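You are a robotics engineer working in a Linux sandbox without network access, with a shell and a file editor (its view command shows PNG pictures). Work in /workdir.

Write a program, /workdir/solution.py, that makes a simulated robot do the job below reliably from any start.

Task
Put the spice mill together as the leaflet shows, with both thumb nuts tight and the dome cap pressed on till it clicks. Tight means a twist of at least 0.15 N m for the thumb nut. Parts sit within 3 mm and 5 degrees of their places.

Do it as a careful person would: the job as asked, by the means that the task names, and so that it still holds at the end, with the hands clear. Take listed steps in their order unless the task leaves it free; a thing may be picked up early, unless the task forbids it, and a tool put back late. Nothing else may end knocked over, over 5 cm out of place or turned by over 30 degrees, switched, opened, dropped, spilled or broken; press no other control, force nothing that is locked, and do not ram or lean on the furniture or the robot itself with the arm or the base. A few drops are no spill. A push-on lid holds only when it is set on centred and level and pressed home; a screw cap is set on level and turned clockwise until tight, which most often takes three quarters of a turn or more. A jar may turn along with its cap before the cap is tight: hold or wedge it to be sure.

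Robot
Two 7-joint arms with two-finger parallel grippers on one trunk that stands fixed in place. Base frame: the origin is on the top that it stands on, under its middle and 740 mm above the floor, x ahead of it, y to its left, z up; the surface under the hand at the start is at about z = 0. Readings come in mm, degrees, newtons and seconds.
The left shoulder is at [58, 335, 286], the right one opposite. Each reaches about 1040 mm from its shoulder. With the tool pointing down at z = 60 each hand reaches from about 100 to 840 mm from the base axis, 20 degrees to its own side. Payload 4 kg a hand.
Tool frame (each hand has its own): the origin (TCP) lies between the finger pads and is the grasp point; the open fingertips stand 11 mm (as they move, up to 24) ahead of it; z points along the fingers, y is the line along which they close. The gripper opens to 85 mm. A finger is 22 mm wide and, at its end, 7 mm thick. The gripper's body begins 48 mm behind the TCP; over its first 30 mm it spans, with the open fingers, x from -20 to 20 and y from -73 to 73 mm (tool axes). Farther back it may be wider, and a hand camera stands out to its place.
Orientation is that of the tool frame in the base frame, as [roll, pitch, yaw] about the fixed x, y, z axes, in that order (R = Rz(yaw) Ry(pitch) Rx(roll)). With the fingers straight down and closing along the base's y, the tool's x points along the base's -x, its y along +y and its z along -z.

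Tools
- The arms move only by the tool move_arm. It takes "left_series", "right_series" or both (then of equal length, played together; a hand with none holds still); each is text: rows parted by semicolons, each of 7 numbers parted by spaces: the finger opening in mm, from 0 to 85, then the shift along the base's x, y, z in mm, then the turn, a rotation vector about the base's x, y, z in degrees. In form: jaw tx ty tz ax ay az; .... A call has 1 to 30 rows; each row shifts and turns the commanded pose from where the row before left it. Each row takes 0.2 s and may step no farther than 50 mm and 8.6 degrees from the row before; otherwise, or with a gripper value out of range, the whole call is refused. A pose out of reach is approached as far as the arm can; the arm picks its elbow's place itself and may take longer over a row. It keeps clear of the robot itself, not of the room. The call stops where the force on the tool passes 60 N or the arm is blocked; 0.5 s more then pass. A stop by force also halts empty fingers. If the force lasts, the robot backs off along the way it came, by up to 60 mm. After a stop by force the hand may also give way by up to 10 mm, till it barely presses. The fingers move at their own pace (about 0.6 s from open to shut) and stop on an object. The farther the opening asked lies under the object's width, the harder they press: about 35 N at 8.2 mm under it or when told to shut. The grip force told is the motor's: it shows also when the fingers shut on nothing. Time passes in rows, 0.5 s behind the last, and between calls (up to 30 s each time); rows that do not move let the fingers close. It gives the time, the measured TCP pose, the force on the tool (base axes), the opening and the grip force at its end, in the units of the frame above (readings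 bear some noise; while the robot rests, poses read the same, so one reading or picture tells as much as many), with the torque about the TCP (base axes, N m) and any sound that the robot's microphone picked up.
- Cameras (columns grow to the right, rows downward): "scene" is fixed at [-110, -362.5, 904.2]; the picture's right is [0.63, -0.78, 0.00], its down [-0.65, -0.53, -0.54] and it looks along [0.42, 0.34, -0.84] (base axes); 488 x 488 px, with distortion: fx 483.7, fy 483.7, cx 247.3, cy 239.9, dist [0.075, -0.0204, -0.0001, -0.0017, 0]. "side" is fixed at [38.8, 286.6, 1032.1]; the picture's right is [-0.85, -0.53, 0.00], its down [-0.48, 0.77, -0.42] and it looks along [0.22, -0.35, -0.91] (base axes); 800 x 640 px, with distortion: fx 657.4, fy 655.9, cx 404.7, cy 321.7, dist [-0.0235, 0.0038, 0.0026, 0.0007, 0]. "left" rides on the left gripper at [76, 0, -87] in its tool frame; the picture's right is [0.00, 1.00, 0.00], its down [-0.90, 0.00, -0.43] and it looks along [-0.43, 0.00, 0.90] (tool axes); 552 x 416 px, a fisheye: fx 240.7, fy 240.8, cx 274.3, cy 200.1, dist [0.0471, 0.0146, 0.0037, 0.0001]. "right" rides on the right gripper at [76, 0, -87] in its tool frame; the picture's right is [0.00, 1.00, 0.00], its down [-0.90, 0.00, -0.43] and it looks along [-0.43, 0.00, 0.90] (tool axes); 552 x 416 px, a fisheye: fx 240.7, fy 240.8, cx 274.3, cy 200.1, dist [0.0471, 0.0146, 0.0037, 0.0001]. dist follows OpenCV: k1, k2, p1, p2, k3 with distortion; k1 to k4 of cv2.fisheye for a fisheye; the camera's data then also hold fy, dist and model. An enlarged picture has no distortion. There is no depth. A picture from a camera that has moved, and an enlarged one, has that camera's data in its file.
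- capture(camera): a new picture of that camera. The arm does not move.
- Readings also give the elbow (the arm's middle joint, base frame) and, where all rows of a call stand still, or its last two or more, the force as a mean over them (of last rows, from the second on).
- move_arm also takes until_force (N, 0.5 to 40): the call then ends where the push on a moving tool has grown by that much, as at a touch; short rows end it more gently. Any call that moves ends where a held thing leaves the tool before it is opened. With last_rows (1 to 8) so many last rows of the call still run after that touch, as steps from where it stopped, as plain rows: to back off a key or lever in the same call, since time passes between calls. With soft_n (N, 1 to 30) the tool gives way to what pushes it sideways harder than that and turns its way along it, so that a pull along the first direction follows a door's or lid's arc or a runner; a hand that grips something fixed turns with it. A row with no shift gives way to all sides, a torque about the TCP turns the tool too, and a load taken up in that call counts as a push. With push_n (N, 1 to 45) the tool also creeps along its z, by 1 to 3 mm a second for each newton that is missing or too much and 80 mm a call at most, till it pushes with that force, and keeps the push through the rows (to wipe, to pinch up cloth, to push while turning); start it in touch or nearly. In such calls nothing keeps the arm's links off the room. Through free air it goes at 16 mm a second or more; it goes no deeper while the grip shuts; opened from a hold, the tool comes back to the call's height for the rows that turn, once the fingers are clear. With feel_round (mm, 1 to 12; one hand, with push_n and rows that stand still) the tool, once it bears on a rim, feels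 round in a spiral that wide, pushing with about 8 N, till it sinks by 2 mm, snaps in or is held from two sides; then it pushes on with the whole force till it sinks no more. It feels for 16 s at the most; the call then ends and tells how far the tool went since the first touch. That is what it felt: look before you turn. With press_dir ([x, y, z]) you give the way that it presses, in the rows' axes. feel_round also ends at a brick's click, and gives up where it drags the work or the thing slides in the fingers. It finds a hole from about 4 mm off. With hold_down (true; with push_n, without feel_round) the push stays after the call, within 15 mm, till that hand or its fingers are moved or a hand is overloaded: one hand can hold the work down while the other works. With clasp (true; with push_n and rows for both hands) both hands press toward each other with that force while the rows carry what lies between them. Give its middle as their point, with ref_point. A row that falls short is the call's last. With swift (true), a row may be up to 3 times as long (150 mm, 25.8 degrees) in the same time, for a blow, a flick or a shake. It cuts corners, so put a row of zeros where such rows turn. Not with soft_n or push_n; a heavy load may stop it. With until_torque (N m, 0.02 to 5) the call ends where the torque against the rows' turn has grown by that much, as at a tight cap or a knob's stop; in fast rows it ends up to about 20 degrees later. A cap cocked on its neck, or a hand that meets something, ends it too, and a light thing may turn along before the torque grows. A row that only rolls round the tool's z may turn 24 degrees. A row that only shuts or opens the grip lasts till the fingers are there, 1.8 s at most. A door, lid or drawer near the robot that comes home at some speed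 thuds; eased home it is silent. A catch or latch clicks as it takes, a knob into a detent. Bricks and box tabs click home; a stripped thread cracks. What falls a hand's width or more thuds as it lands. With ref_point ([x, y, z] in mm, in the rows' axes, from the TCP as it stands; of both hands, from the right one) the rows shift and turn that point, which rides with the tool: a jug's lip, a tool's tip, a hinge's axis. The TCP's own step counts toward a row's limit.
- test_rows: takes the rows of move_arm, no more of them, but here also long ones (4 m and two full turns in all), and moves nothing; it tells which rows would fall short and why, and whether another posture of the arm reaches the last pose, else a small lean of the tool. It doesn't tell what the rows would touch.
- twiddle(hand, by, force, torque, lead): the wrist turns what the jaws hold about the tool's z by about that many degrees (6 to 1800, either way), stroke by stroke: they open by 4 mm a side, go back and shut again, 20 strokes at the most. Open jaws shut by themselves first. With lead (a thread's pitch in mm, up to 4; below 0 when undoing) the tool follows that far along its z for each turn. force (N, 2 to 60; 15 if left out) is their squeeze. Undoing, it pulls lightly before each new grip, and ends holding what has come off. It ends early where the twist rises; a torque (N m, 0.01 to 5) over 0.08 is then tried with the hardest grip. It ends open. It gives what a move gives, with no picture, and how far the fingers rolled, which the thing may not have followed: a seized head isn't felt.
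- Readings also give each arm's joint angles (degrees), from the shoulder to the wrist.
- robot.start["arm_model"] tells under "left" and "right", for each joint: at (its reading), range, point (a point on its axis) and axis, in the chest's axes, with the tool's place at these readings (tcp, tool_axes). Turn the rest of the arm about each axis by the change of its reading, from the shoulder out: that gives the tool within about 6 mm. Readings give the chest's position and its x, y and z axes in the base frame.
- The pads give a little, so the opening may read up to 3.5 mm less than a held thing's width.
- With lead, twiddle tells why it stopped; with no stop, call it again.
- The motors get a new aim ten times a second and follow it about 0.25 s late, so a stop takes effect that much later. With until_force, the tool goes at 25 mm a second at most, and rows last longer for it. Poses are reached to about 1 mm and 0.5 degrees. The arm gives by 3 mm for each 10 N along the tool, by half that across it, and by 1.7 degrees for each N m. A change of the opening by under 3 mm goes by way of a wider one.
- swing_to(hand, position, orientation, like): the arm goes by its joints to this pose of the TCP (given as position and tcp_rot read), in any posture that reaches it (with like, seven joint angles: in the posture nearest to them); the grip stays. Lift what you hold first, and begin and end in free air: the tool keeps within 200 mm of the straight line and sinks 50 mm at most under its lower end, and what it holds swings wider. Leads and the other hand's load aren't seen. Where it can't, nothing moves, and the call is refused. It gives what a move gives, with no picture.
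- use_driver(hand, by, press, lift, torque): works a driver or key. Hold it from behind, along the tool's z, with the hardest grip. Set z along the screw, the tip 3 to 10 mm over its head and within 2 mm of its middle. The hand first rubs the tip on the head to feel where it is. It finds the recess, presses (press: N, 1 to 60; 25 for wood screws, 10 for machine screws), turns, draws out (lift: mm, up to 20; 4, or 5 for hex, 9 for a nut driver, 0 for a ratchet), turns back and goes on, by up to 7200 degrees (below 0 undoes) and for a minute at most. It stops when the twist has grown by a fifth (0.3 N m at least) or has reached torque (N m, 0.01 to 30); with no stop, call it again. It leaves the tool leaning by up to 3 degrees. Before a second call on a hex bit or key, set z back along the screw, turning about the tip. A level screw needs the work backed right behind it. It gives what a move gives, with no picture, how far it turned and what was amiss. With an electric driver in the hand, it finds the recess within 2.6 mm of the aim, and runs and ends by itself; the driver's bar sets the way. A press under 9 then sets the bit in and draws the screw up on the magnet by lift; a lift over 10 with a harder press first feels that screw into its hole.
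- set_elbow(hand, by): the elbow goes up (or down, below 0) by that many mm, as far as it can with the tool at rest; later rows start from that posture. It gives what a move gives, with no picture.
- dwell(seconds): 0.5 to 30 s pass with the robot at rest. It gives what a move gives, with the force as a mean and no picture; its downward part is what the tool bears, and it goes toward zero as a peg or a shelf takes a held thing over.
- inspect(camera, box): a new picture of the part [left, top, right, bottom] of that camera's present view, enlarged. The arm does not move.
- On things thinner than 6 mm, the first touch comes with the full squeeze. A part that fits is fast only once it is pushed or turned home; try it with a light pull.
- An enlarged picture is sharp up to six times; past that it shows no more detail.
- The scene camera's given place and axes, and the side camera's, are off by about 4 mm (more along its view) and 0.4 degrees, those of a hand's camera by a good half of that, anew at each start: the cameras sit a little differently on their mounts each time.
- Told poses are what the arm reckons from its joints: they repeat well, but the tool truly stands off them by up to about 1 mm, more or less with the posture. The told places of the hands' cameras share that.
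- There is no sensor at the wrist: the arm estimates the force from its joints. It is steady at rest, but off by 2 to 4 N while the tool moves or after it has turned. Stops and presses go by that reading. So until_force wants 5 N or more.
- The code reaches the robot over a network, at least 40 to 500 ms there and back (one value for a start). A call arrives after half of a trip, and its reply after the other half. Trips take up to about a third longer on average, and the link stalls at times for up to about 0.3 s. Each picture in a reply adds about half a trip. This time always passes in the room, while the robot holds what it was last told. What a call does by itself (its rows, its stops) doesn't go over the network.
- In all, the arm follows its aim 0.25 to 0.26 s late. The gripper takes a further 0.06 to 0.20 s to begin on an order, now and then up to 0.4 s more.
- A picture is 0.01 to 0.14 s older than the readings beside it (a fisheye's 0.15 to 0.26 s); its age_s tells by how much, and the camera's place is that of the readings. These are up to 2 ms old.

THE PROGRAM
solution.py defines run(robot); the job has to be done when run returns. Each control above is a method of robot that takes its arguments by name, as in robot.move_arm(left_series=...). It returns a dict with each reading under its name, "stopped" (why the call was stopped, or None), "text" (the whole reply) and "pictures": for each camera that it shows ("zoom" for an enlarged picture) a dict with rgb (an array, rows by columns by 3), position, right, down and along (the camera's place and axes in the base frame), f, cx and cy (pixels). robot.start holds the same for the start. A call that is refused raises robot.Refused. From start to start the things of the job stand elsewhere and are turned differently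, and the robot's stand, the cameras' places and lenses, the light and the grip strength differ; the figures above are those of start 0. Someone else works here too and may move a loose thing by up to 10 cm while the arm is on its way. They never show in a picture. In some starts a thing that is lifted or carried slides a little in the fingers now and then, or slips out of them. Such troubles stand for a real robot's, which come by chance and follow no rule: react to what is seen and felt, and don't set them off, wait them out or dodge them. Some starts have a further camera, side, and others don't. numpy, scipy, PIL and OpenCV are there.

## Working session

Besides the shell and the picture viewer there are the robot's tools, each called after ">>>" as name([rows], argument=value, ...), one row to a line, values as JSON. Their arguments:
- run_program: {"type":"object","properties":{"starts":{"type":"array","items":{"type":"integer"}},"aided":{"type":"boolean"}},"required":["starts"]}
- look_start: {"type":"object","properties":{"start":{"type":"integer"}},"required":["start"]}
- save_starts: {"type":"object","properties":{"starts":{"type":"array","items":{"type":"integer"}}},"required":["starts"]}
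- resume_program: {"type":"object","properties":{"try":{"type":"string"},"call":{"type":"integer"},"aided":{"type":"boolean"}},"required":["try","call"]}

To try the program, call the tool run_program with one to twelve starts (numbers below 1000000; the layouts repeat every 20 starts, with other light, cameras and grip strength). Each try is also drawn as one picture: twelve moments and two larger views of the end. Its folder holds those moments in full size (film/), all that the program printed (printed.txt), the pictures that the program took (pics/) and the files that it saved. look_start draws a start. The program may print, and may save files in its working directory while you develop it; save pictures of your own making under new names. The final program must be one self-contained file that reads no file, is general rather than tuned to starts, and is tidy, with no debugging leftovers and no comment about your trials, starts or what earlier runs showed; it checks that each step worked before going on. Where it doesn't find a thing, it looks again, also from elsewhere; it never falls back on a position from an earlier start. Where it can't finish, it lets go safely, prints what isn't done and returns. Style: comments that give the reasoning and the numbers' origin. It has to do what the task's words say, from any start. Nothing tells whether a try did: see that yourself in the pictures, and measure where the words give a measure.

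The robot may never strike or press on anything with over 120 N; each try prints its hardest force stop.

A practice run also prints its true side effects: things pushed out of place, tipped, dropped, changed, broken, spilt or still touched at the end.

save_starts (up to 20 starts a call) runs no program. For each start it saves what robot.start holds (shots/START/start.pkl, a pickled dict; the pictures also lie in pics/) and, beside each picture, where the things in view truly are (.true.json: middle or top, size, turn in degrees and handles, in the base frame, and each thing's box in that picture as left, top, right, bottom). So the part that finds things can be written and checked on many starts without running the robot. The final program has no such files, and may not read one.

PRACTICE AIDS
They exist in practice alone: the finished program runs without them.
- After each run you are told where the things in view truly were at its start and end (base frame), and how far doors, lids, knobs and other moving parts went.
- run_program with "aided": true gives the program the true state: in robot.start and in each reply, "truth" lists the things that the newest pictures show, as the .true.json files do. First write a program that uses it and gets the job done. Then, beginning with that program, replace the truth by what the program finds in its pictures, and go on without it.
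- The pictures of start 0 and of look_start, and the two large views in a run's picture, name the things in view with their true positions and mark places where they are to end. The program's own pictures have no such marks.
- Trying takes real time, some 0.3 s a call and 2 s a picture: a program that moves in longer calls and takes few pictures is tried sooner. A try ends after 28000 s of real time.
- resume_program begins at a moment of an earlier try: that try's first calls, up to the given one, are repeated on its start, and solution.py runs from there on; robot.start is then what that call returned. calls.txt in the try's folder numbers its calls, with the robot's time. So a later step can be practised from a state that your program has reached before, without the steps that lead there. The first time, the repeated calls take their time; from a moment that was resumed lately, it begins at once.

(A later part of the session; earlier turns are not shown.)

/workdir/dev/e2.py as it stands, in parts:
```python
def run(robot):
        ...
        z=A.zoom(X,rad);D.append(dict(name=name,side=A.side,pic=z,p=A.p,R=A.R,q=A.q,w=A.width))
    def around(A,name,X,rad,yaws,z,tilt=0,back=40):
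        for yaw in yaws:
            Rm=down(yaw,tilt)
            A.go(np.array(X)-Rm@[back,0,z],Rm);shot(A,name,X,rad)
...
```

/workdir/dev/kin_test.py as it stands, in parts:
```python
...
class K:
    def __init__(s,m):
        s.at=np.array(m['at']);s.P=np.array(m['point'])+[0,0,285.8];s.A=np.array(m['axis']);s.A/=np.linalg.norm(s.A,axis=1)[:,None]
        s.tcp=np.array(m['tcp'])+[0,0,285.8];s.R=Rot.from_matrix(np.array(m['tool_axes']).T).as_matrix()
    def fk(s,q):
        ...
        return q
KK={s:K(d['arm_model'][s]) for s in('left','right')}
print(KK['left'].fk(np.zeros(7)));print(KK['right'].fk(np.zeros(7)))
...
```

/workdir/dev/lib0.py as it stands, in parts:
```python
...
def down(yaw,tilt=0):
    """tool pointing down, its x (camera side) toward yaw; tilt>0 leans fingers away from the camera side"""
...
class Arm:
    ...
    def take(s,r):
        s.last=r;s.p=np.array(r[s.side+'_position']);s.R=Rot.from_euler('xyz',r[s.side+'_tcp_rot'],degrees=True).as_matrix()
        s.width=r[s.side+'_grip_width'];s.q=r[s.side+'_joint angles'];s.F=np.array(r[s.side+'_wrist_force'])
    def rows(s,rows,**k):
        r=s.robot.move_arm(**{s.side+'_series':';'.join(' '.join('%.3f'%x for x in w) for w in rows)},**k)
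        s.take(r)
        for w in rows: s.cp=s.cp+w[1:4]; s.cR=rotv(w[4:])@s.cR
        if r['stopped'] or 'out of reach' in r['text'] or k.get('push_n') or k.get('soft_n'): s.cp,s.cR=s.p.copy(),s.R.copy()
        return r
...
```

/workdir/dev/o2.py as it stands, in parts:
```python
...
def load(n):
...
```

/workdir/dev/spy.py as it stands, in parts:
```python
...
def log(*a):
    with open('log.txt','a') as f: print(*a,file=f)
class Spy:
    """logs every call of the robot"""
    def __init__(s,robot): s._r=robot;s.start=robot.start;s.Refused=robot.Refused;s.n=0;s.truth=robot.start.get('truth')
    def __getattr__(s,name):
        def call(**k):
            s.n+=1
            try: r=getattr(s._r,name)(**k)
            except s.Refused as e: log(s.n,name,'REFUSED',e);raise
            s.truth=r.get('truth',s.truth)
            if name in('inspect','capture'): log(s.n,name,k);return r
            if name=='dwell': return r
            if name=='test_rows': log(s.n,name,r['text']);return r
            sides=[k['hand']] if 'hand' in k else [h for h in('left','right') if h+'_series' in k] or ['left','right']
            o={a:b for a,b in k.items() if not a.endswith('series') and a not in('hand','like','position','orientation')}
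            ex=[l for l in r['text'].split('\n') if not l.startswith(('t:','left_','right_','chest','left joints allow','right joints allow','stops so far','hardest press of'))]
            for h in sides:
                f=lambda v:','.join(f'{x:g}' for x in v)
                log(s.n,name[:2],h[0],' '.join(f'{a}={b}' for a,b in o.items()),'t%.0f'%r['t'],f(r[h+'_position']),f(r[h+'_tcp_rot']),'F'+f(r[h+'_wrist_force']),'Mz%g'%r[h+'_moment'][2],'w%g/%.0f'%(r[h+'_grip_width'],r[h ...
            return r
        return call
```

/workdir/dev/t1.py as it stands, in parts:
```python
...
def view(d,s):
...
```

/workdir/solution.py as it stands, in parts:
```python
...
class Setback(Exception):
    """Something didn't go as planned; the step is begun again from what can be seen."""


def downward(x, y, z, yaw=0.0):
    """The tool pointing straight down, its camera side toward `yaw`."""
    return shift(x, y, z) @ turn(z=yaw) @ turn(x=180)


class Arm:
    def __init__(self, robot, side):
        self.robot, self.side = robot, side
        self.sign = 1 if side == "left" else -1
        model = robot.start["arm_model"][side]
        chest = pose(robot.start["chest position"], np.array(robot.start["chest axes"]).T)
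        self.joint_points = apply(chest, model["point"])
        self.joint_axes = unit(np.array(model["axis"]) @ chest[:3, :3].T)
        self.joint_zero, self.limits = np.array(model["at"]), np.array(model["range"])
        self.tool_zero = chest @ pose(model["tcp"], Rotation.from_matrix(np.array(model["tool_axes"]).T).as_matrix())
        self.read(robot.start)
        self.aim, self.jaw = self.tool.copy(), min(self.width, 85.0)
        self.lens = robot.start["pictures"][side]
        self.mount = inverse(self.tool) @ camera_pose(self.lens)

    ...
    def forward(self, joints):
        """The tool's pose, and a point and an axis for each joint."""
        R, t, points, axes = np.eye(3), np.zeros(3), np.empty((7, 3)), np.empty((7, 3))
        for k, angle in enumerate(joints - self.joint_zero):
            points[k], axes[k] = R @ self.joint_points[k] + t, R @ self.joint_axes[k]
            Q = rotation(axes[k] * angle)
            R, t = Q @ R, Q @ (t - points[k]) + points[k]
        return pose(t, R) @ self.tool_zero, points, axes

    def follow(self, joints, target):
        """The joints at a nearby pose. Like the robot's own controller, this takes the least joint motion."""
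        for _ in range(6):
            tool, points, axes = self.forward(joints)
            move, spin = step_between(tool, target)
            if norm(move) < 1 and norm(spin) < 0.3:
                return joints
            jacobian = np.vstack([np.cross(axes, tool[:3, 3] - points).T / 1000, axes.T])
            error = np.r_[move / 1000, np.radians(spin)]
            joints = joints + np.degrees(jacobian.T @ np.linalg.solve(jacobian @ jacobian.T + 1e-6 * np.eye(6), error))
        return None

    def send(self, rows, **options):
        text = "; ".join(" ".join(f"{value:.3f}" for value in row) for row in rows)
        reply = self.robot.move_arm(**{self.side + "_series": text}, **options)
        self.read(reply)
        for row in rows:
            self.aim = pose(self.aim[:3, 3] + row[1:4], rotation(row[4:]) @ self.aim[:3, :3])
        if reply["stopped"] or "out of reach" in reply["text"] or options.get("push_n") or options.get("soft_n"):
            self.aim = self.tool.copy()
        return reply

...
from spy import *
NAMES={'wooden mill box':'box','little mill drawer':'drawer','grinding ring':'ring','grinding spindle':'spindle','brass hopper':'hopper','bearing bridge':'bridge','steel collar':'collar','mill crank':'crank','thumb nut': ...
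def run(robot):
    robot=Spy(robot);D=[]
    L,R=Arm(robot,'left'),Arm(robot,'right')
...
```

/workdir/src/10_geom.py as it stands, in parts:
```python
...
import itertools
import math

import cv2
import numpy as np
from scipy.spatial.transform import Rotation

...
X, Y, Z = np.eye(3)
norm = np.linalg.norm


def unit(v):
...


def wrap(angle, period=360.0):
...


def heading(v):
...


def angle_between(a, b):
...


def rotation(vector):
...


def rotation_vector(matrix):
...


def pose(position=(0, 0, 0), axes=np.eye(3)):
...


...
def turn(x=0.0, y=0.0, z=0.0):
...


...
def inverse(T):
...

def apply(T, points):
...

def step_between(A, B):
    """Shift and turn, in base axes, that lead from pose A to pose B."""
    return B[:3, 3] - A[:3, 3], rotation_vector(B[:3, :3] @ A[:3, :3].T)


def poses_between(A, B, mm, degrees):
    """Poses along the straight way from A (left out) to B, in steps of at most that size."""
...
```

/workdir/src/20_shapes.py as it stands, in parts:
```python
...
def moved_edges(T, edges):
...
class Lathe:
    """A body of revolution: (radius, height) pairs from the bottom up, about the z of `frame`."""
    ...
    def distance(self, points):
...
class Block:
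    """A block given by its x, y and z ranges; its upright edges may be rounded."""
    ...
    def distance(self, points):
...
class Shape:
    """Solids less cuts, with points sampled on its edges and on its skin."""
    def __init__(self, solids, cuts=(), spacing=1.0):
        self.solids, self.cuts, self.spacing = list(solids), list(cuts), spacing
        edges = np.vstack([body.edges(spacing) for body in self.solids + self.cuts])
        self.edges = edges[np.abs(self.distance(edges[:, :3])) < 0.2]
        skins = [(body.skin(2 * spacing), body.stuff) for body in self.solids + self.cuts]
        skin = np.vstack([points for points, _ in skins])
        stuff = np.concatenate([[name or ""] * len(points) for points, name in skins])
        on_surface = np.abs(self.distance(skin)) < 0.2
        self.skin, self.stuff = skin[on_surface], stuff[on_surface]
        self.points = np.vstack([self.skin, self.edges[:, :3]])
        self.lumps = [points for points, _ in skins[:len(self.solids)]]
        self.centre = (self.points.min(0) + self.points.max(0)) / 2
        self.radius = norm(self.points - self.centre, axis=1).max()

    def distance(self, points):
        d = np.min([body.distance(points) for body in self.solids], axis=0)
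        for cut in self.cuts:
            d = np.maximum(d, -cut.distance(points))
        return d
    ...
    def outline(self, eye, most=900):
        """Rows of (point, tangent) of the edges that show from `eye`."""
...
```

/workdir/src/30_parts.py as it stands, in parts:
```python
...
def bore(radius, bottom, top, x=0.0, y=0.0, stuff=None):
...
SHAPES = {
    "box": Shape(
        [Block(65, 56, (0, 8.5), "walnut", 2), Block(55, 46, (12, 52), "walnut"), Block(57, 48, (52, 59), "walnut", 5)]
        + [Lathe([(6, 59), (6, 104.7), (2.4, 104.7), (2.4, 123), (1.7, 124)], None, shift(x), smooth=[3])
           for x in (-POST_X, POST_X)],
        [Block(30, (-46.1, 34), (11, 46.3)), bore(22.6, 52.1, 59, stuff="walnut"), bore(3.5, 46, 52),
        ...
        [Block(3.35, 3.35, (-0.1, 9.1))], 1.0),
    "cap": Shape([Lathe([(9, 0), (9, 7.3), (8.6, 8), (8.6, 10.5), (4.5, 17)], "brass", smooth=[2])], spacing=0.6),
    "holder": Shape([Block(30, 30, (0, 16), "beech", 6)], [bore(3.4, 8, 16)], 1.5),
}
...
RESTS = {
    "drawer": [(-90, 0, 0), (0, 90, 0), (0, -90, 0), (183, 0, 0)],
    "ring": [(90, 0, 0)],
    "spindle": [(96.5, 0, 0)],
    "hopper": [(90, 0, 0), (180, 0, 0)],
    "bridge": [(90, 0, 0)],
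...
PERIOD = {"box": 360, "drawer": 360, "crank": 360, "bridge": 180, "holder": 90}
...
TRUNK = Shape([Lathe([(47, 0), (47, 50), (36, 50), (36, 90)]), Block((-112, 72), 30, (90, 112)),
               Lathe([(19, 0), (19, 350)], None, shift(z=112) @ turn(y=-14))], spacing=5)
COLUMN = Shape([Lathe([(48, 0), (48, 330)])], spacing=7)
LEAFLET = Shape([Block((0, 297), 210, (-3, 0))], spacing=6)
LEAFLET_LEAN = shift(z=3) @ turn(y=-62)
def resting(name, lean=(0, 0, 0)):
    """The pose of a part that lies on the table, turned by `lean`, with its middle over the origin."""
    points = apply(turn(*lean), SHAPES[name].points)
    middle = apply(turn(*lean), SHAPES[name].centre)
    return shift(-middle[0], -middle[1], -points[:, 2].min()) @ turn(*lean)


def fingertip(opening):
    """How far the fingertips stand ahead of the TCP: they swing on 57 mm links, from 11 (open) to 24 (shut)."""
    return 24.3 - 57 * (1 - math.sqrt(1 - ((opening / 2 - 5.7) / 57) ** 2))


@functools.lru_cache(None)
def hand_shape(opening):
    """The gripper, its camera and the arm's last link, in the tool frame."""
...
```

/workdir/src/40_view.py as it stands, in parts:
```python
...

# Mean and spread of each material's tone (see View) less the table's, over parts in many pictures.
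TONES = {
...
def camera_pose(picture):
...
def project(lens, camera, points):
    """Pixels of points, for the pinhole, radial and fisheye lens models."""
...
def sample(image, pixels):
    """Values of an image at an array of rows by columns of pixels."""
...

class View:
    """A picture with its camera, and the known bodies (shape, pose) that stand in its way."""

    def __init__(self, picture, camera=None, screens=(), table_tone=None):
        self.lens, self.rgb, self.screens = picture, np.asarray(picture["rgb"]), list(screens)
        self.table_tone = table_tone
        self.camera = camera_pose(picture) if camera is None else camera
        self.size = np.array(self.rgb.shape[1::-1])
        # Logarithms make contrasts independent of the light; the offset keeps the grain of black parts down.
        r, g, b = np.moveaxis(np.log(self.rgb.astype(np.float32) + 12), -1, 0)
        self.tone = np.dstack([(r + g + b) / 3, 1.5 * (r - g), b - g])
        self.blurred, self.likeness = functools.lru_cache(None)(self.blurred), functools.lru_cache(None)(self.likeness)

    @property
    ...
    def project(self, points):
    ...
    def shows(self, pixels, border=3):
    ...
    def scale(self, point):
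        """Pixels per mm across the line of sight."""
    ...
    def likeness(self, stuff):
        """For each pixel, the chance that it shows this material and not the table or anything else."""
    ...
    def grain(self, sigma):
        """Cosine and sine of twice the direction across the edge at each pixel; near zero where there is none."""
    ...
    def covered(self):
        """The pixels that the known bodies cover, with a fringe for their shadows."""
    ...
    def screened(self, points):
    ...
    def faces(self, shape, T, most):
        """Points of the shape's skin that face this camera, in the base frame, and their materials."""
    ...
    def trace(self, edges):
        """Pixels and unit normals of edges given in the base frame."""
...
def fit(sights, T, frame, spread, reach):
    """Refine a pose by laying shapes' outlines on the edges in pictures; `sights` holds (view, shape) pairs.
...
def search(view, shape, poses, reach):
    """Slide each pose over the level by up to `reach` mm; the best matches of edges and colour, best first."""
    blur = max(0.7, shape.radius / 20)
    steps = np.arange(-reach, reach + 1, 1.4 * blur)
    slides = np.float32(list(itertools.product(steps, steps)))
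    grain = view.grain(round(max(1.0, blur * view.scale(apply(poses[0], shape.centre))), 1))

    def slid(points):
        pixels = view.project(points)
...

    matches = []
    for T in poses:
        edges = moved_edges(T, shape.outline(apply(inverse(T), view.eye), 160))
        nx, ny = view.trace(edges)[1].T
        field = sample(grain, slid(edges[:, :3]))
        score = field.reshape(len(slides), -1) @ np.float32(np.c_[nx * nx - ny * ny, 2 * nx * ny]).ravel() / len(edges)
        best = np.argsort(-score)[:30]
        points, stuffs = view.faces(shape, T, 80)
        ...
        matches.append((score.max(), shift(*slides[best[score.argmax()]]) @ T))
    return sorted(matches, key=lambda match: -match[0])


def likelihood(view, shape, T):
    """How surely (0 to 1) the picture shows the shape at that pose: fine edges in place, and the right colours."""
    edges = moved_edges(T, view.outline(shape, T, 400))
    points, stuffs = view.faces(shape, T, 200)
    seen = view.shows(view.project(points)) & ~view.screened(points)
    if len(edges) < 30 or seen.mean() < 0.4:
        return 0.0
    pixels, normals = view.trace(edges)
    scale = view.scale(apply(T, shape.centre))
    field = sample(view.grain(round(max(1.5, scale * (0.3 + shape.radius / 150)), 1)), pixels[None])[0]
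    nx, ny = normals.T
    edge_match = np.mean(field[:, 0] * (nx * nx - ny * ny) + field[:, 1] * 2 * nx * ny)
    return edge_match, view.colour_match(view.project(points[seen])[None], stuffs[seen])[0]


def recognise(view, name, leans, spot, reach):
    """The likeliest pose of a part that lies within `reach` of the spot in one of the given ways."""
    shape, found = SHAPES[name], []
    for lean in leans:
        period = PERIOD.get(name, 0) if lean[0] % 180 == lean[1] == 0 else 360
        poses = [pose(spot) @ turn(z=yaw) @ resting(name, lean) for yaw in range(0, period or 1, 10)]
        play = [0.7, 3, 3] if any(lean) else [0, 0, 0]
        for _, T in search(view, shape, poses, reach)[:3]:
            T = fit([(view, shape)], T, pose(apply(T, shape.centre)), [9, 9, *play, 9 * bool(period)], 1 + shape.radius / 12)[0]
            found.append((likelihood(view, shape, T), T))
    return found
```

```bash
cd /workdir; python3 - <<'E'
s=open('src/10_geom.py').read()
s=s.replace("from scipy.spatial.transform import Rotation","from scipy import ndimage\nfrom scipy.spatial import ConvexHull\nfrom scipy.spatial.distance import cdist\nfrom scipy.spatial.transform import Rotation")
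s=s.replace('''def step_between(''','''def tilt_of(T):
    return angle_between(T[:3, 2], Z)


def around(point, radius):
    return np.asarray(point) + radius * np.vstack([np.eye(3), -np.eye(3)])


def step_between(''')
open('src/10_geom.py','w').write(s)
s=open('src/20_shapes.py').read()
s=s.replace("""        self.points = np.vstack([self.skin, self.edges[:, :3]])
        self.lumps = [points for points, _ in skins[:len(self.solids)]]
        self.centre = (self.points.min(0) + self.points.max(0)) / 2
        self.radius = norm(self.points - self.centre, axis=1).max()
""","""        self.lumps = [points for points, _ in skins[:len(self.solids)]]
        points = np.vstack([self.edges[:, :3], self.skin])
        self.cloud = points[np.unique(points // 4, axis=0, return_index=True)[1]]
        self.hull = points[ConvexHull(points).vertices]
        self.low, self.high = points.min(0), points.max(0)
        self.centre = (self.low + self.high) / 2
        self.radius = norm(points - self.centre, axis=1).max()
""")
open('src/20_shapes.py','w').write(s)
s=open('src/30_parts.py').read()
s=s.replace("SHAPES[name].points","SHAPES[name].hull")
s=s.replace('''    "cap": Shape([Lathe([(9, 0), (9, 7.3), (8.6, 8), (8.6, 10.5), (4.5, 17)], "brass", smooth=[2])], spacing=0.6),''','''    "cap": Shape(
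        [Lathe([(9, 0), (9, 7.3), (8.6, 8), (8.6, 10.5), (4.5, 17)], "brass", smooth=[2])], [bore(2.4, 0, 8)], 0.6),''')
s+='''def pad_strips(y, z):
    """The light strips that the finger pads show to the hand's camera."""
    return Shape([Block((10.99, 11), side * np.array(y), z) for side in (1, -1)], spacing=0.7)


NARROW = 8
PAD_STRIPS = {85: pad_strips((44.24, 49.37), (-26.0, 7.85)), NARROW: pad_strips((5.2, 10.1), (-13.0, 20.75))}


'''
open('src/30_parts.py','w').write(s)
s=open('src/40_view.py').read()
s=s[:s.index("def likelihood(")]
s+='''def likelihood(view, shape, T):
    """How surely the picture shows the shape at that pose: fine edges in place, and the right colours."""
    edges = moved_edges(T, view.outline(shape, T, 400))
    points, stuffs = view.faces(shape, T, 200)
    seen = view.shows(view.project(points)) & ~view.screened(points)
    if len(edges) < 30 or seen.mean() < 0.4:
        return 0.0
    pixels, normals = view.trace(edges)
    blur = view.scale(apply(T, shape.centre)) * (0.3 + shape.radius / 150)
    edge_match = (sample(view.grain(round(max(1.2, blur), 1)), pixels[None])[0] * doubled(normals)).sum(1).mean()
    colour_match = view.colour_match(view.project(points[seen])[None], stuffs[seen])[0]
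    # Small shapes match by chance more easily than large ones.
    return edge_match * math.sqrt(colour_match) + 0.1 * math.log(shape.radius / 15)


def recognise(view, name, poses, reach):
    """The likelihood and the pose of a part that lies within `reach` mm of one of the poses."""
    shape, found = SHAPES[name], []
    for _, T in search(view, shape, poses, reach)[:3]:
        T, _ = fit([(view, shape)], T, pose(apply(T, shape.centre)), play(name, T), 1 + shape.radius / 12)
        found.append((likelihood(view, shape, T) + 0.1 * is_upright(T), T))
    return max(found, key=first)


'''
s=s.replace("""        nx, ny = view.trace(edges)[1].T
        field = sample(grain, slid(edges[:, :3]))
        score = field.reshape(len(slides), -1) @ np.float32(np.c_[nx * nx - ny * ny, 2 * nx * ny]).ravel() / len(edges)
""","""        field = sample(grain, slid(edges[:, :3])).reshape(len(slides), -1)
        score = field @ np.float32(doubled(view.trace(edges)[1])).ravel() / len(edges)
""")
s=s.replace("return sorted(matches, key=lambda match: -match[0])","return sorted(matches, key=first, reverse=True)")
s=s.replace('''class View:''','''def doubled(normals):
    """Directions with their angles doubled, so that opposite ones agree."""
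    nx, ny = normals.T
    return np.c_[nx * nx - ny * ny, 2 * nx * ny]


class View:''')
s=s.replace("""        self.blurred, self.likeness = functools.lru_cache(None)(self.blurred), functools.lru_cache(None)(self.likeness)
""","""        self.blurred, self.likeness, self.grain = map(functools.cache, (self.blurred, self.likeness, self.grain))
""")
open('src/40_view.py','w').write(s)
s=open('src/10_geom.py').read()
s=s.replace("norm = np.linalg.norm\n","norm = np.linalg.norm\nfirst = operator.itemgetter(0)\n").replace("import math\n","import math\nimport operator\n")
s=s.replace('''def around(''','''def is_upright(T):
    return tilt_of(T) < 1


def around(''')
open('src/10_geom.py','w').write(s)
s=open('src/30_parts.py').read()
s=s.replace("@functools.lru_cache(None)","@functools.cache")
s=s.replace('''def fingertip(''','''def ways_to_lie(name, lean, spot, step=10):
    """The poses of a part that lies at a spot, turned every way that makes a difference."""
    period = PERIOD.get(name, step) if lean[0] % 180 == lean[1] == 0 else 360
    return [pose(spot) @ turn(z=yaw) @ resting(name, lean) for yaw in range(0, period, step)]


def play(name, T):
    """How far a lying part's pose may be off in each of its six freedoms; a fallen one may lean on something."""
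    return [9, 9, 0, 0, 0, 9 * (name in PERIOD)] if is_upright(T) else [9, 9, 1.5, 4, 4, 9]


def fingertip(''')
open('src/30_parts.py','w').write(s)
E
cat > src/50_arm.py <<'E'
# ----------------------------------------------------------------------------
# One arm: its kinematics, its moves and its camera.
# ----------------------------------------------------------------------------

WRIST_TO_TCP = 309.5
TOUCH = 6.0  # N; the force estimate is off by up to 4 N while the arm moves


class Setback(Exception):
    """Something didn't go as planned; the step is begun again from what can be seen."""


def downward(x, y, z, yaw=0.0):
    """The tool pointing straight down, its camera side toward `yaw`."""
    return shift(x, y, z) @ turn(z=yaw) @ turn(x=180)


def yaw_of(tools):
    """The `yaw` of tool poses, once they are leant back to point straight down."""
    return np.degrees(np.arctan2(tools[..., 1, 0] + tools[..., 0, 1], tools[..., 0, 0] - tools[..., 1, 1]))


class Arm:
    def __init__(self, robot, side):
        self.robot, self.side = robot, side
        model = robot.start["arm_model"][side]
        chest = pose(robot.start["chest position"], np.array(robot.start["chest axes"]).T)
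        self.joint_points = apply(chest, model["point"])
        self.joint_axes = unit(np.array(model["axis"]) @ chest[:3, :3].T)
        self.joint_zero, self.limits = np.array(model["at"]), np.array(model["range"])
        self.tool_zero = chest @ pose(model["tcp"], Rotation.from_matrix(np.array(model["tool_axes"]).T).as_matrix())
        self.read(robot.start)
        self.aim, self.jaw = self.tool.copy(), min(round(self.width), 85)
        self.lens = robot.start["pictures"][side]
        self.mount = inverse(self.tool) @ camera_pose(self.lens)
        self.table_tone = None
        self.load = None
        # Home is high up straight ahead of the shoulder, with the elbow up and every roll joint in mid range.
        self.shoulder = np.r_[self.joint_points[0, :2], chest[2, 3]]
        self.home = downward(self.shoulder[0] + 370, self.shoulder[1], 330)
        self.home_joints = self.follow(np.array([0, 9, 0, 93, 0, 78, 0.0]), self.home)

    def read(self, reply):
        self.tool = pose(reply[self.side + "_position"],
                         Rotation.from_euler("xyz", reply[self.side + "_tcp_rot"], degrees=True).as_matrix())
        self.joints = np.array(reply[self.side + "_joint angles"])
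        self.width = reply[self.side + "_grip_width"]
        self.reply = reply

    def forward(self, joints):
        """The tool's pose, and a point and an axis for each joint."""
        R, t, points, axes = np.eye(3), np.zeros(3), np.empty((7, 3)), np.empty((7, 3))
        for k, angle in enumerate(joints - self.joint_zero):
            points[k], axes[k] = R @ self.joint_points[k] + t, R @ self.joint_axes[k]
            Q = rotation(axes[k] * angle)
            R, t = Q @ R, Q @ (t - points[k]) + points[k]
        return pose(t, R) @ self.tool_zero, points, axes

    def follow(self, joints, target):
        """The joints at a nearby pose. Like the robot's own controller, this takes the least joint motion."""
        for _ in range(8):
            tool, points, axes = self.forward(joints)
            move, spin = step_between(tool, target)
            if norm(move) < 1 and norm(spin) < 0.3:
                return joints
            jacobian = np.vstack([np.cross(axes, tool[:3, 3] - points).T / 1000, axes.T])
            error = np.r_[move / 1000, np.radians(spin)]
            joints = joints + np.degrees(jacobian.T @ np.linalg.solve(jacobian @ jacobian.T + 1e-6 * np.eye(6), error))
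        return None

    def links(self, joints):
        """Points along the upper arm, the forearm and the hand."""
        tool, points, _ = self.forward(joints)
        knots = [self.shoulder, points[3], apply(tool, -WRIST_TO_TCP * Z), apply(tool, -120 * Z)]
        return np.vstack([np.linspace(a, b, 8) for a, b in zip(knots, knots[1:])])

    def span(self, tools):
        """From the shoulder to the wrist, for an array of tool poses."""
        return tools[..., :3, 3] - WRIST_TO_TCP * tools[..., :3, 2] - self.shoulder

    def strain(self, tools):
        """A cost for an array of tool poses: small for an easy posture, infinite for one out of reach."""
        span = self.span(tools)
        length = norm(span, axis=-1)
        tilt = np.degrees(np.arccos(np.clip(-tools[..., 2, 2], -1, 1)))
        roll = np.abs(wrap(yaw_of(tools) - np.degrees(np.arctan2(span[..., 1], span[..., 0]))))
        cost = (tilt / 12) ** 2 + (roll / 80) ** 2 + ((length - 480) / 190) ** 4
        # The elbow's range puts the wrist 245 to 735 mm from the shoulder.
        return np.where((length > 262) & (length < 710) & (tilt < 58) & (roll < 150), cost, np.inf)

    def move(self, *targets, jaw=None, speed=160, rest=0, **options):
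        """Go straight from target to target at `speed` mm a second. True if a stop that was asked for ended it."""
        self.jaw = self.jaw if jaw is None else jaw
        poses = [self.aim]
        for target in targets or [self.aim]:
            poses += poses_between(poses[-1], target, speed * 0.2, 8.4)
        poses += poses[-1:] * rest
        for k in range(0, len(poses) - 1, 30):
            some = poses[k:k + 31]
            rows = [np.r_[self.jaw, np.concatenate(step_between(a, b))] for a, b in zip(some, some[1:])]
            series = "; ".join(" ".join(f"{value:.3f}" for value in row) for row in rows)
            self.read(self.robot.move_arm(**{self.side + "_series": series}, **options))
            stopped, short = self.reply["stopped"], "out of reach" in self.reply["text"]
            self.aim = self.tool.copy() if stopped or short or "push_n" in options else some[-1]
            if self.load and self.width < max(1.5, self.load.width - 7):
                name, self.load = self.load.name, None
                raise Setback(f"the {name} slipped out of the fingers")
            if stopped and "as was asked" in stopped:
                return True
            if stopped or short:
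                raise Setback(f"the {self.side} arm didn't get there: {stopped or 'out of reach'}")
        return False

    def settle(self, target):
        """Take out the half millimetre by which friction leaves the tool off its aim; gives what had to be added."""
        for _ in range(3):
            move, spin = step_between(self.tool, target)
            if norm(move[:2]) < 0.15 and abs(move[2]) < 0.5:
                break
            self.move(pose(self.aim[:3, 3] + move, rotation(spin / 2) @ self.aim[:3, :3]), rest=1)
        return self.aim[:3, 3] - target[:3, 3]

    def swing_home(self):
        """Go home by the joints, which also undoes the twist that the elbow gathers over many moves."""
        self.read(self.robot.swing_to(hand=self.side, position=self.home[:3, 3].tolist(), orientation=[180, 0, 0],
                                      like=self.home_joints.tolist()))
        self.aim = self.home.copy()

    def zoom(self, points):
        """An enlarged picture that holds the points. Under 92 pixels a box shows no more detail."""
        pixels = project(self.lens, self.tool @ self.mount, points)
        size = np.array(np.shape(self.lens["rgb"])[1::-1])
        half = min(max(np.ptp(pixels, axis=0).max() / 2, 46), size.min() / 2)
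        middle = np.clip((pixels.min(0) + pixels.max(0)) / 2, half, size - half)
        box = [int(round(v)) for v in (*(middle - half), *(middle + half))]
        return self.robot.inspect(camera=self.side, box=box)["pictures"]["zoom"]

    def calibrate(self):
        """The camera sits some millimetres off its told place; the finger pads in its view tell by how much."""
        sights = []
        for opening, strips in PAD_STRIPS.items():
            self.move(jaw=opening, rest=3)
            sights.append((View(self.zoom(apply(self.tool, 1.3 * strips.hull)), self.mount), strips))
        T, found = np.eye(4), 0.0
        for start in (shift(x, y) for x in (0, -3, 3) for y in (0, -2.5, 2.5)):
            T, found = max((T, found), fit(sights, start, self.mount, [3, 3, 4, 0.3, 0.3, 0.3], 3), key=lambda f: f[1])
        self.mount = inverse(fit(sights, T, self.mount, [9, 9, 9, 0.6, 0.6, 0.6], 1)[0]) @ self.mount


E
cat > src/60_room.py <<'E'
# ----------------------------------------------------------------------------
# The table: what is known to be where, and how to get about between it.
# ----------------------------------------------------------------------------

class Thing:
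    """A part and its pose: in the base frame when loose, in the box's when fitted, in the tool's when held."""

    def __init__(self, name, T, width=None):
        self.name, self.shape, self.pose, self.width = name, SHAPES[name], T, width

    @property
    def middle(self):
        return apply(self.pose, self.shape.centre)


class Room:
    def __init__(self, robot):
        self.arms = [Arm(robot, "left"), Arm(robot, "right")]
        self.fixtures = [(TRUNK, np.eye(4))] + [(COLUMN, shift(*arm.shoulder[:2])) for arm in self.arms]
        self.table = np.array([(-200.0, -800.0), (900.0, 800.0)])  # two corners; walls stand behind it and to its left
        self.loose, self.fitted = [], []

    def known(self, name):
        return next((thing for thing in self.loose if thing.name == name), None)

    @property
    def box(self):
        return self.known("box")

    def other(self, arm):
        return self.arms[arm is self.arms[0]]

    def bodies(self, without=()):
        bodies = self.fixtures + [(thing.shape, thing.pose) for thing in self.loose if thing not in without]
        return bodies + [(thing.shape, self.box.pose @ thing.pose) for thing in self.fitted
                         if self.box and thing not in without]

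    def screens(self, arm, without=()):
        """All that may stand in the way of that arm's camera."""
        screens = self.bodies(without) + [(hand_shape(min(round(a.width), 85)), a.tool) for a in self.arms]
        if arm.load and arm.load not in without:
            screens.append((arm.load.shape, arm.tool @ arm.load.pose))
        return screens

    def look(self, arm, points, without=()):
        return View(arm.zoom(points), arm.tool @ arm.mount, self.screens(arm, without), arm.table_tone)


class Space:
    """What one arm has to keep clear of, while the other one waits at home."""

    def __init__(self, room, arm, without=()):
        other = room.other(arm)
        self.arm, self.walls, self.other_links = arm, room.table[1], other.links(other.home_joints)
        self.cloud = np.vstack([apply(T, shape.cloud)
                                for shape, T in room.bodies(without) + [(hand_shape(NARROW), other.home)]])

    def gap(self, shape, T):
        """The distance (up to 30 mm) from a body to the nearest thing other than the table."""
        near = self.cloud[((self.cloud - apply(T, shape.centre)) ** 2).sum(1) < (shape.radius + 30) ** 2]
        near = apply(inverse(T), near)
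        near = near[((near > shape.low - 30) & (near < shape.high + 30)).all(1)]
        to_wall = (self.walls - apply(T, shape.hull)[:, :2].max(0)).min()
        return min(30, to_wall, shape.distance(near).min() if len(near) else 30)

    def is_free(self, tool, opening, load, margin):
        """Whether the hand and its load keep that margin to everything, the table included."""
        bodies = [(hand_shape(round(opening)), tool)] + ([(load.shape, tool @ load.pose)] if load else [])
        return all(min(apply(T, shape.hull)[:, 2].min(), self.gap(shape, T)) >= margin for shape, T in bodies)

    def walk(self, joints, poses):
        """The joints after going through the poses, or None if a joint, a wall or the other arm is in the way."""
        arm = self.arm
        for a, b in zip([arm.forward(joints)[0]] + poses, poses):
            for T in poses_between(a, b, 45, 12):
                joints = arm.follow(joints, T)
                if joints is None or (joints < arm.limits[:, 0] + 2).any() or (joints > arm.limits[:, 1] - 2).any():
                    return None
                links = arm.links(joints)  # they are about 100 mm thick
                if (links[:, :2] > self.walls - 75).any() or cdist(links, self.other_links).min() < 115:
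                    return None
        return joints

    def route(self, joints, start, end, opening, load=None):
        """Tool poses that sweep round the arm's column from start to end, lifted over whatever stands between."""
        arm = self.arm

        def polar(T, near_roll):
            out, yaw = T[:3, 3] - arm.shoulder, yaw_of(T)
            lean = rotation_vector(T @ inverse(downward(0, 0, 0, yaw)))
            yaw = heading(arm.span(T)) + near_roll + wrap(yaw - heading(arm.span(T)) - near_roll)
            return np.r_[norm(out[:2]), heading(out), yaw, lean]

        a, b = polar(start, -joints[6]), polar(end, 0)
        length = max(math.hypot(b[0] - a[0], math.radians(b[1] - a[1]) * max(a[0], b[0])), 2 * norm(b[2:] - a[2:]))
        count = math.ceil(length / 16) + 2
        # A part is carried no higher than it must be; an empty hand stays up.
        level = (min if load else max)(start[2, 3], end[2, 3])
        poses = []
        for radius, azimuth, yaw, *lean in np.linspace(a, b, count):
            x, y, _ = arm.shoulder + radius * rotation(azimuth * Z)[0] * (1, -1, 1)
            T = shift(x, y, level) @ turn(*lean) @ downward(0, 0, 0, yaw)
            while T[2, 3] < 420 and not (norm(arm.span(T)) > 260 and self.is_free(T, opening, load, 18)):
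                T = shift(z=10) @ T
            poses.append(T)
        heights, along = np.array([T[2, 3] for T in poses]), np.linspace(0, length, count)
        heights[[0, -1]] = np.maximum(heights[[0, -1]], (start[2, 3], end[2, 3]))
        ramped = (heights - np.maximum(np.abs(along[:, None] - along) - 16, 0)).max(1)
        return [shift(z=z - T[2, 3]) @ T for z, T in zip(ramped, poses)] + [end]

    def vantage(self, tool, point, height, opening, load=None):
        """A free pose, turned like `tool` if that can be, with the camera as straight over the point as it can be.

        Seen from straight above and with the same turn of the hand, errors of height and of the mount drop out.
        """
        level = downward(0, 0, 0, yaw_of(tool))
        for axes, back, up in itertools.product((level, tool), (0, 35, 70), (0, 20, 45, 75, 110)):
            eye = point + (height + up) * Z + back * level[:3, 0]
            T = pose(eye - axes[:3, :3] @ self.arm.mount[:3, 3], axes)
            sight = apply(inverse(T @ self.arm.mount), point)
            in_view = -0.7 < sight[1] / sight[2] < 0 < sight[2]  # between the picture's top and the fingertips
            if in_view and self.arm.strain(T) < np.inf and self.is_free(T, opening, load, 20):
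                return T
        return tool @ shift(z=-70)


E
```

```text
(no output)
```

```bash
cd /workdir; sed -i 's/radius \* rotation(azimuth \* Z)\[0\] \* (1, -1, 1)/radius * rotation(azimuth * Z) @ X/' src/60_room.py
cat >> src/60_room.py <<'E'
def go(room, arm, target, jaw=None):
    """Take a hand, with what it holds, to a pose in free air. The other arm is sent home first."""
    go_home(room, room.other(arm))
    space = Space(room, arm)
    poses = space.route(arm.joints, arm.aim, target, min(max(arm.width, jaw or 0), 85), arm.load)
    if space.walk(arm.joints, poses) is None:
        raise Setback(f"the {arm.side} arm has no way there")
    arm.move(*poses[:-2:2], *poses[-2:], jaw=jaw, rest=2)


def go_home(room, arm):
    if norm(arm.aim - arm.home) > 0.01:
        space = Space(room, arm)
        poses = space.route(arm.joints, arm.aim, arm.home, min(arm.width, 85), arm.load)
        if space.walk(arm.joints, poses) is None:
            arm.move(shift(z=max(0, 330 - arm.aim[2, 3])) @ arm.aim)
        else:
            arm.move(*poses[:-1:2], arm.home)
        if np.abs(arm.joints - arm.home_joints).max() > 6:
            arm.swing_home()


def look_from_above(room, point, height, arms=None, lean=np.zeros(3)):
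    """Bring a camera over the point (off to the side by `lean`), with the hand that gets there most easily."""
    options = []
    for arm in arms or room.arms:
        for yaw in range(0, 360, 30) if not lean.any() else [heading(lean) + side for side in (-90, -45, 45, 90)]:
            T = downward(*(point + lean + height * Z), yaw) @ pose(-arm.mount[:3, 3])
            options.append((arm.strain(T) + norm(T - arm.aim) / 200, arm, T))
    for cost, arm, T in sorted(options, key=first):
        if cost < np.inf and Space(room, arm).is_free(T, min(arm.width, 85), arm.load, 20):
            go(room, arm, T)
            return arm
    raise Setback("no camera can get a view there")


E
cat > src/70_survey.py <<'E'
# ----------------------------------------------------------------------------
# Finding things: wide pictures tell where the table isn't bare, enlarged ones what lies there.
# ----------------------------------------------------------------------------

CELL = 2.5
FLOOR_PLAN = np.stack(np.meshgrid(np.arange(-200, 900, CELL), np.arange(-800, 800, CELL), [0], indexing="ij"), -1)[:, :, 0]
KIT = ["box", "holder", "drawer", "ring", "spindle", "hopper", "bridge", "nut", "nut", "collar", "crank", "cap"]
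# In enlarged pictures a part's own shape reaches a likelihood of 0.5 to 0.9, and a wrong one seldom 0.45.
LIKELY, SURE = 0.36, 0.68


def missing(room):
    names = list(KIT)
    for thing in room.loose + room.fitted + [arm.load for arm in room.arms if arm.load]:
        names.remove(thing.name)
    return names


def wide_view(room, arm):
    view = View(arm.robot.capture(camera=arm.side)["pictures"][arm.side], arm.tool @ arm.mount, room.screens(arm))
    if arm.table_tone is None:  # most of what lies under the camera is bare table
        under = norm(FLOOR_PLAN[..., :2] - view.eye[:2] + (60, 0), axis=-1) < 200
        arm.table_tone = np.median(sample(view.tone, view.project(FLOOR_PLAN))[under & from_above(view, ~view.covered())], 0)
    view.table_tone = arm.table_tone
    return view


def from_above(view, mask):
    """A mask of a picture, laid on the table's plane."""
    pixels = view.project(FLOOR_PLAN)
    in_lens = norm(pixels - view.size / 2, axis=-1) < 0.47 * view.size[0]
    return (sample(np.float32(mask), pixels) > 0.5) & view.shows(pixels) & in_lens


def find_furniture(room, views):
    """The table reaches as far as its wood shows; the leaflet's foot is a 420 mm wide notch in that wood."""
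    wood = np.any([from_above(view, (view.likeness("table") > 0.5) & ~view.covered()) for view in views], axis=0)
    labels, _ = ndimage.label(ndimage.binary_opening(wood, iterations=4))
    cells = FLOOR_PLAN[labels == np.bincount(labels[labels > 0]).argmax()]
    room.table[1], room.table[0, 1] = cells[:, :2].max(0), cells[:, 1].min()
    notch = np.zeros((33, 185), np.float32)  # in cells: 20 mm of wood before and beside 60 mm of the foot
    notch[8:, 8:-8] = -1
    _, _, _, (column, row) = cv2.minMaxLoc(cv2.matchTemplate(np.float32(wood), notch - notch.mean(), cv2.TM_CCORR))
    foot = pose(FLOOR_PLAN[row + 8, column + 92])
    T, found = fit([(view, LEAFLET) for view in views], foot @ LEAFLET_LEAN, foot, [20, 20, 0, 0, 0, 6], 20)
    room.fixtures.append((LEAFLET, T))


def identify(view, names, spot, reach):
    """The likeliest (likelihood, name, pose) for what lies at a spot. Likely sizes and upright poses go first."""
    names = sorted(set(names), key=lambda name: abs(math.log(norm(SHAPES[name].high[:2]) / reach)))
    best = (0.0, None, None)
    for name, lean in [(name, (0, 0, 0)) for name in names] + [(n, lean) for n in names for lean in RESTS.get(n, [])]:
        if best[0] > (0.52 if any(lean) and len(names) > 2 else SURE + 0.2 * any(lean)):
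            break
        score, T = recognise(view, name, ways_to_lie(name, lean, spot), reach)
        best = max(best, (score, name, T), key=first)
    return best


def scan(room, arm, view, radius):
    """Enlarge each unexplained patch within `radius` of the point under the camera, nearest first."""
    odd = view.likeness("table") < 0.5
    distance = norm(FLOOR_PLAN[..., :2] - view.eye[:2], axis=-1)
    untried = ((FLOOR_PLAN[..., :2] > room.table[0] + 8) & (FLOOR_PLAN[..., :2] < room.table[1] - 8)).all(-1)
    while missing(room):
        view.screens = room.screens(arm)
        labels, count = ndimage.label(ndimage.binary_opening(from_above(view, odd & ~view.covered()) & untried))
        patches = [(distance[labels == k].mean(), labels == k)
                   for k, cells in enumerate(np.bincount(labels.ravel())) if k and cells * CELL ** 2 > 80]
        if not patches or min(patches, key=first)[0] > radius:
            return
        patch = min(patches, key=first)[1]
        spot = (FLOOR_PLAN[patch].min(0) + FLOOR_PLAN[patch].max(0)) / 2
        reach = np.ptp(FLOOR_PLAN[patch], axis=0).max() / 2 + 10
        score = 0.0
        if reach < 190:
            score, name, T = identify(room.look(arm, around(spot, reach + 35)), missing(room), spot, reach)
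        if score > LIKELY:
            room.loose.append(Thing(name, T))
        else:
            untried &= ~patch


def lookouts(room):
    """Poses from which the hands' cameras, 420 mm up, together see all of the table."""
    for arm in room.arms:
        yield arm, arm.home @ turn(y=12)
    for arm in room.arms:
        side = np.sign(arm.shoulder[1])
        yield arm, downward(300, 130 * side, 330)
        yield arm, downward(130, 150 * side, 330)


def survey(room, name=None, near=None):
    """Look over the table till that part (or every part) is found: at first steeply down, then also far out."""
    places = list(lookouts(room))
    if near is not None:
        places.sort(key=lambda place: norm(place[1][:2, 3] + (50, 0) - near[:2]))
    for radius, (arm, T) in itertools.product((270, 900), places):
        if name not in missing(room) and (name or not missing(room)):
            break
        go(room, arm, T, jaw=None if arm.load else NARROW)
        scan(room, arm, wide_view(room, arm), radius)


def find_front(room):
    """From above the box looks the same both ways round. Its front is the side with the dark opening."""
    box = room.box
    out = min((box.pose[:3, 1], -box.pose[:3, 1]), key=lambda out: norm((box.middle + 170 * out)[:2] - (300, 0)))
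    arm = look_from_above(room, box.middle, 260, lean=170 * out)
    view = room.look(arm, around(box.middle, 85), [box])
    _, box.pose = recognise(view, "box", [box.pose, box.pose @ turn(z=180)], 8)
    facing = box.pose @ turn(z=180 * (box.pose[:3, 1] @ out > 0))
    middle, sides = (np.median(sample(view.tone, view.project(apply(facing, [[(x, -46, 33) for x in xs]])))[0], 0)
                     for xs in (range(-20, 21, 5), (-48, -42, -36, 36, 42, 48)))
    box.pose = facing @ turn(z=180 * (norm(middle - sides) < 0.25))


E
cat > dev/e7.py <<'E'
import sys;sys.path.insert(0,'/workdir/dev')
from spy import *
def run(robot):
    robot=Spy(robot);t0=time.process_time()
    room=Room(robot)
    for arm in room.arms:
        arm.move(shift(z=380-arm.aim[2,3])@arm.aim,pose(arm.home[:3,3]+50*Z,arm.aim))
    for arm in room.arms:
        arm.swing_home();m=arm.mount;arm.calibrate();log('CAL',*step_between(m,arm.mount))
    views=[]
    for arm,T in list(lookouts(room))[:2]:
        arm.move(T,rest=2);views.append(wide_view(room,arm))
    find_furniture(room,views)
    log('TABLE',room.table.ravel(),room.fixtures[-1][1][:3,3])
    global identify
    idn=identify
    def identify(view,names,spot,reach):
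        t=time.process_time();r=idn(view,names,spot,reach);log('ID',spot[:2],reach,round(r[0],2),r[1],r[1] and round(tilt_of(r[2])),'%.1fs'%(time.process_time()-t));return r
    survey(room)
    find_front(room)
    for t in room.loose:
        tr=min((x for x in robot.truth if NAMES.get(x['name'])==t.name),key=lambda x:norm(x['centre']-t.middle))
        log('FOUND',t.name,np.round(t.middle-tr['centre'],1),round(wrap(heading(t.pose[:3,0])-tr['yaw'],PERIOD.get(t.name,.1))))
    log('MISSING',missing(room),[x['centre'] for x in robot.truth if x['name']in('leaflet','spindle holder')],time.process_time()-t0)
    robot.save()
E
python3 - <<'E'
s=open('dev/spy.py').read()
s=s.replace("class Spy:","""NAMES={'wooden mill box':'box','little mill drawer':'drawer','grinding ring':'ring','grinding spindle':'spindle','brass hopper':'hopper','bearing bridge':'bridge','steel collar':'collar','mill crank':'crank','thumb nut':'nut','dome cap':'cap','spindle holder':'holder'}
np.set_printoptions(precision=2,suppress=True,linewidth=200)
class Spy:""")
s=s.replace("s.truth=robot.start.get('truth')\n","s.truth=robot.start.get('truth');s.pics={}\n    def save(s): pickle.dump(dict(start=s.start,pics=s.pics),open('D.pkl','wb'))\n")
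s=s.replace("log(s.n,name,k);return r","log(s.n,name,k);s.pics[s.n]=dict(r,camera=k['camera'],last=s.last);return r")
s=s.replace("            if name=='dwell': return r","            s.last=r\n            if name=='dwell': return r")
s=s.replace("s.n=0;","s.n=0;s.last=robot.start;")
open('dev/spy.py','w').write(s)
E
cat src/[1-7]*.py dev/e7.py > solution.py; df -h /workdir | tail -1; du -sh runs
```

```text
/dev/vda        252G  2.0G   80G   3% /
489M	runs
```

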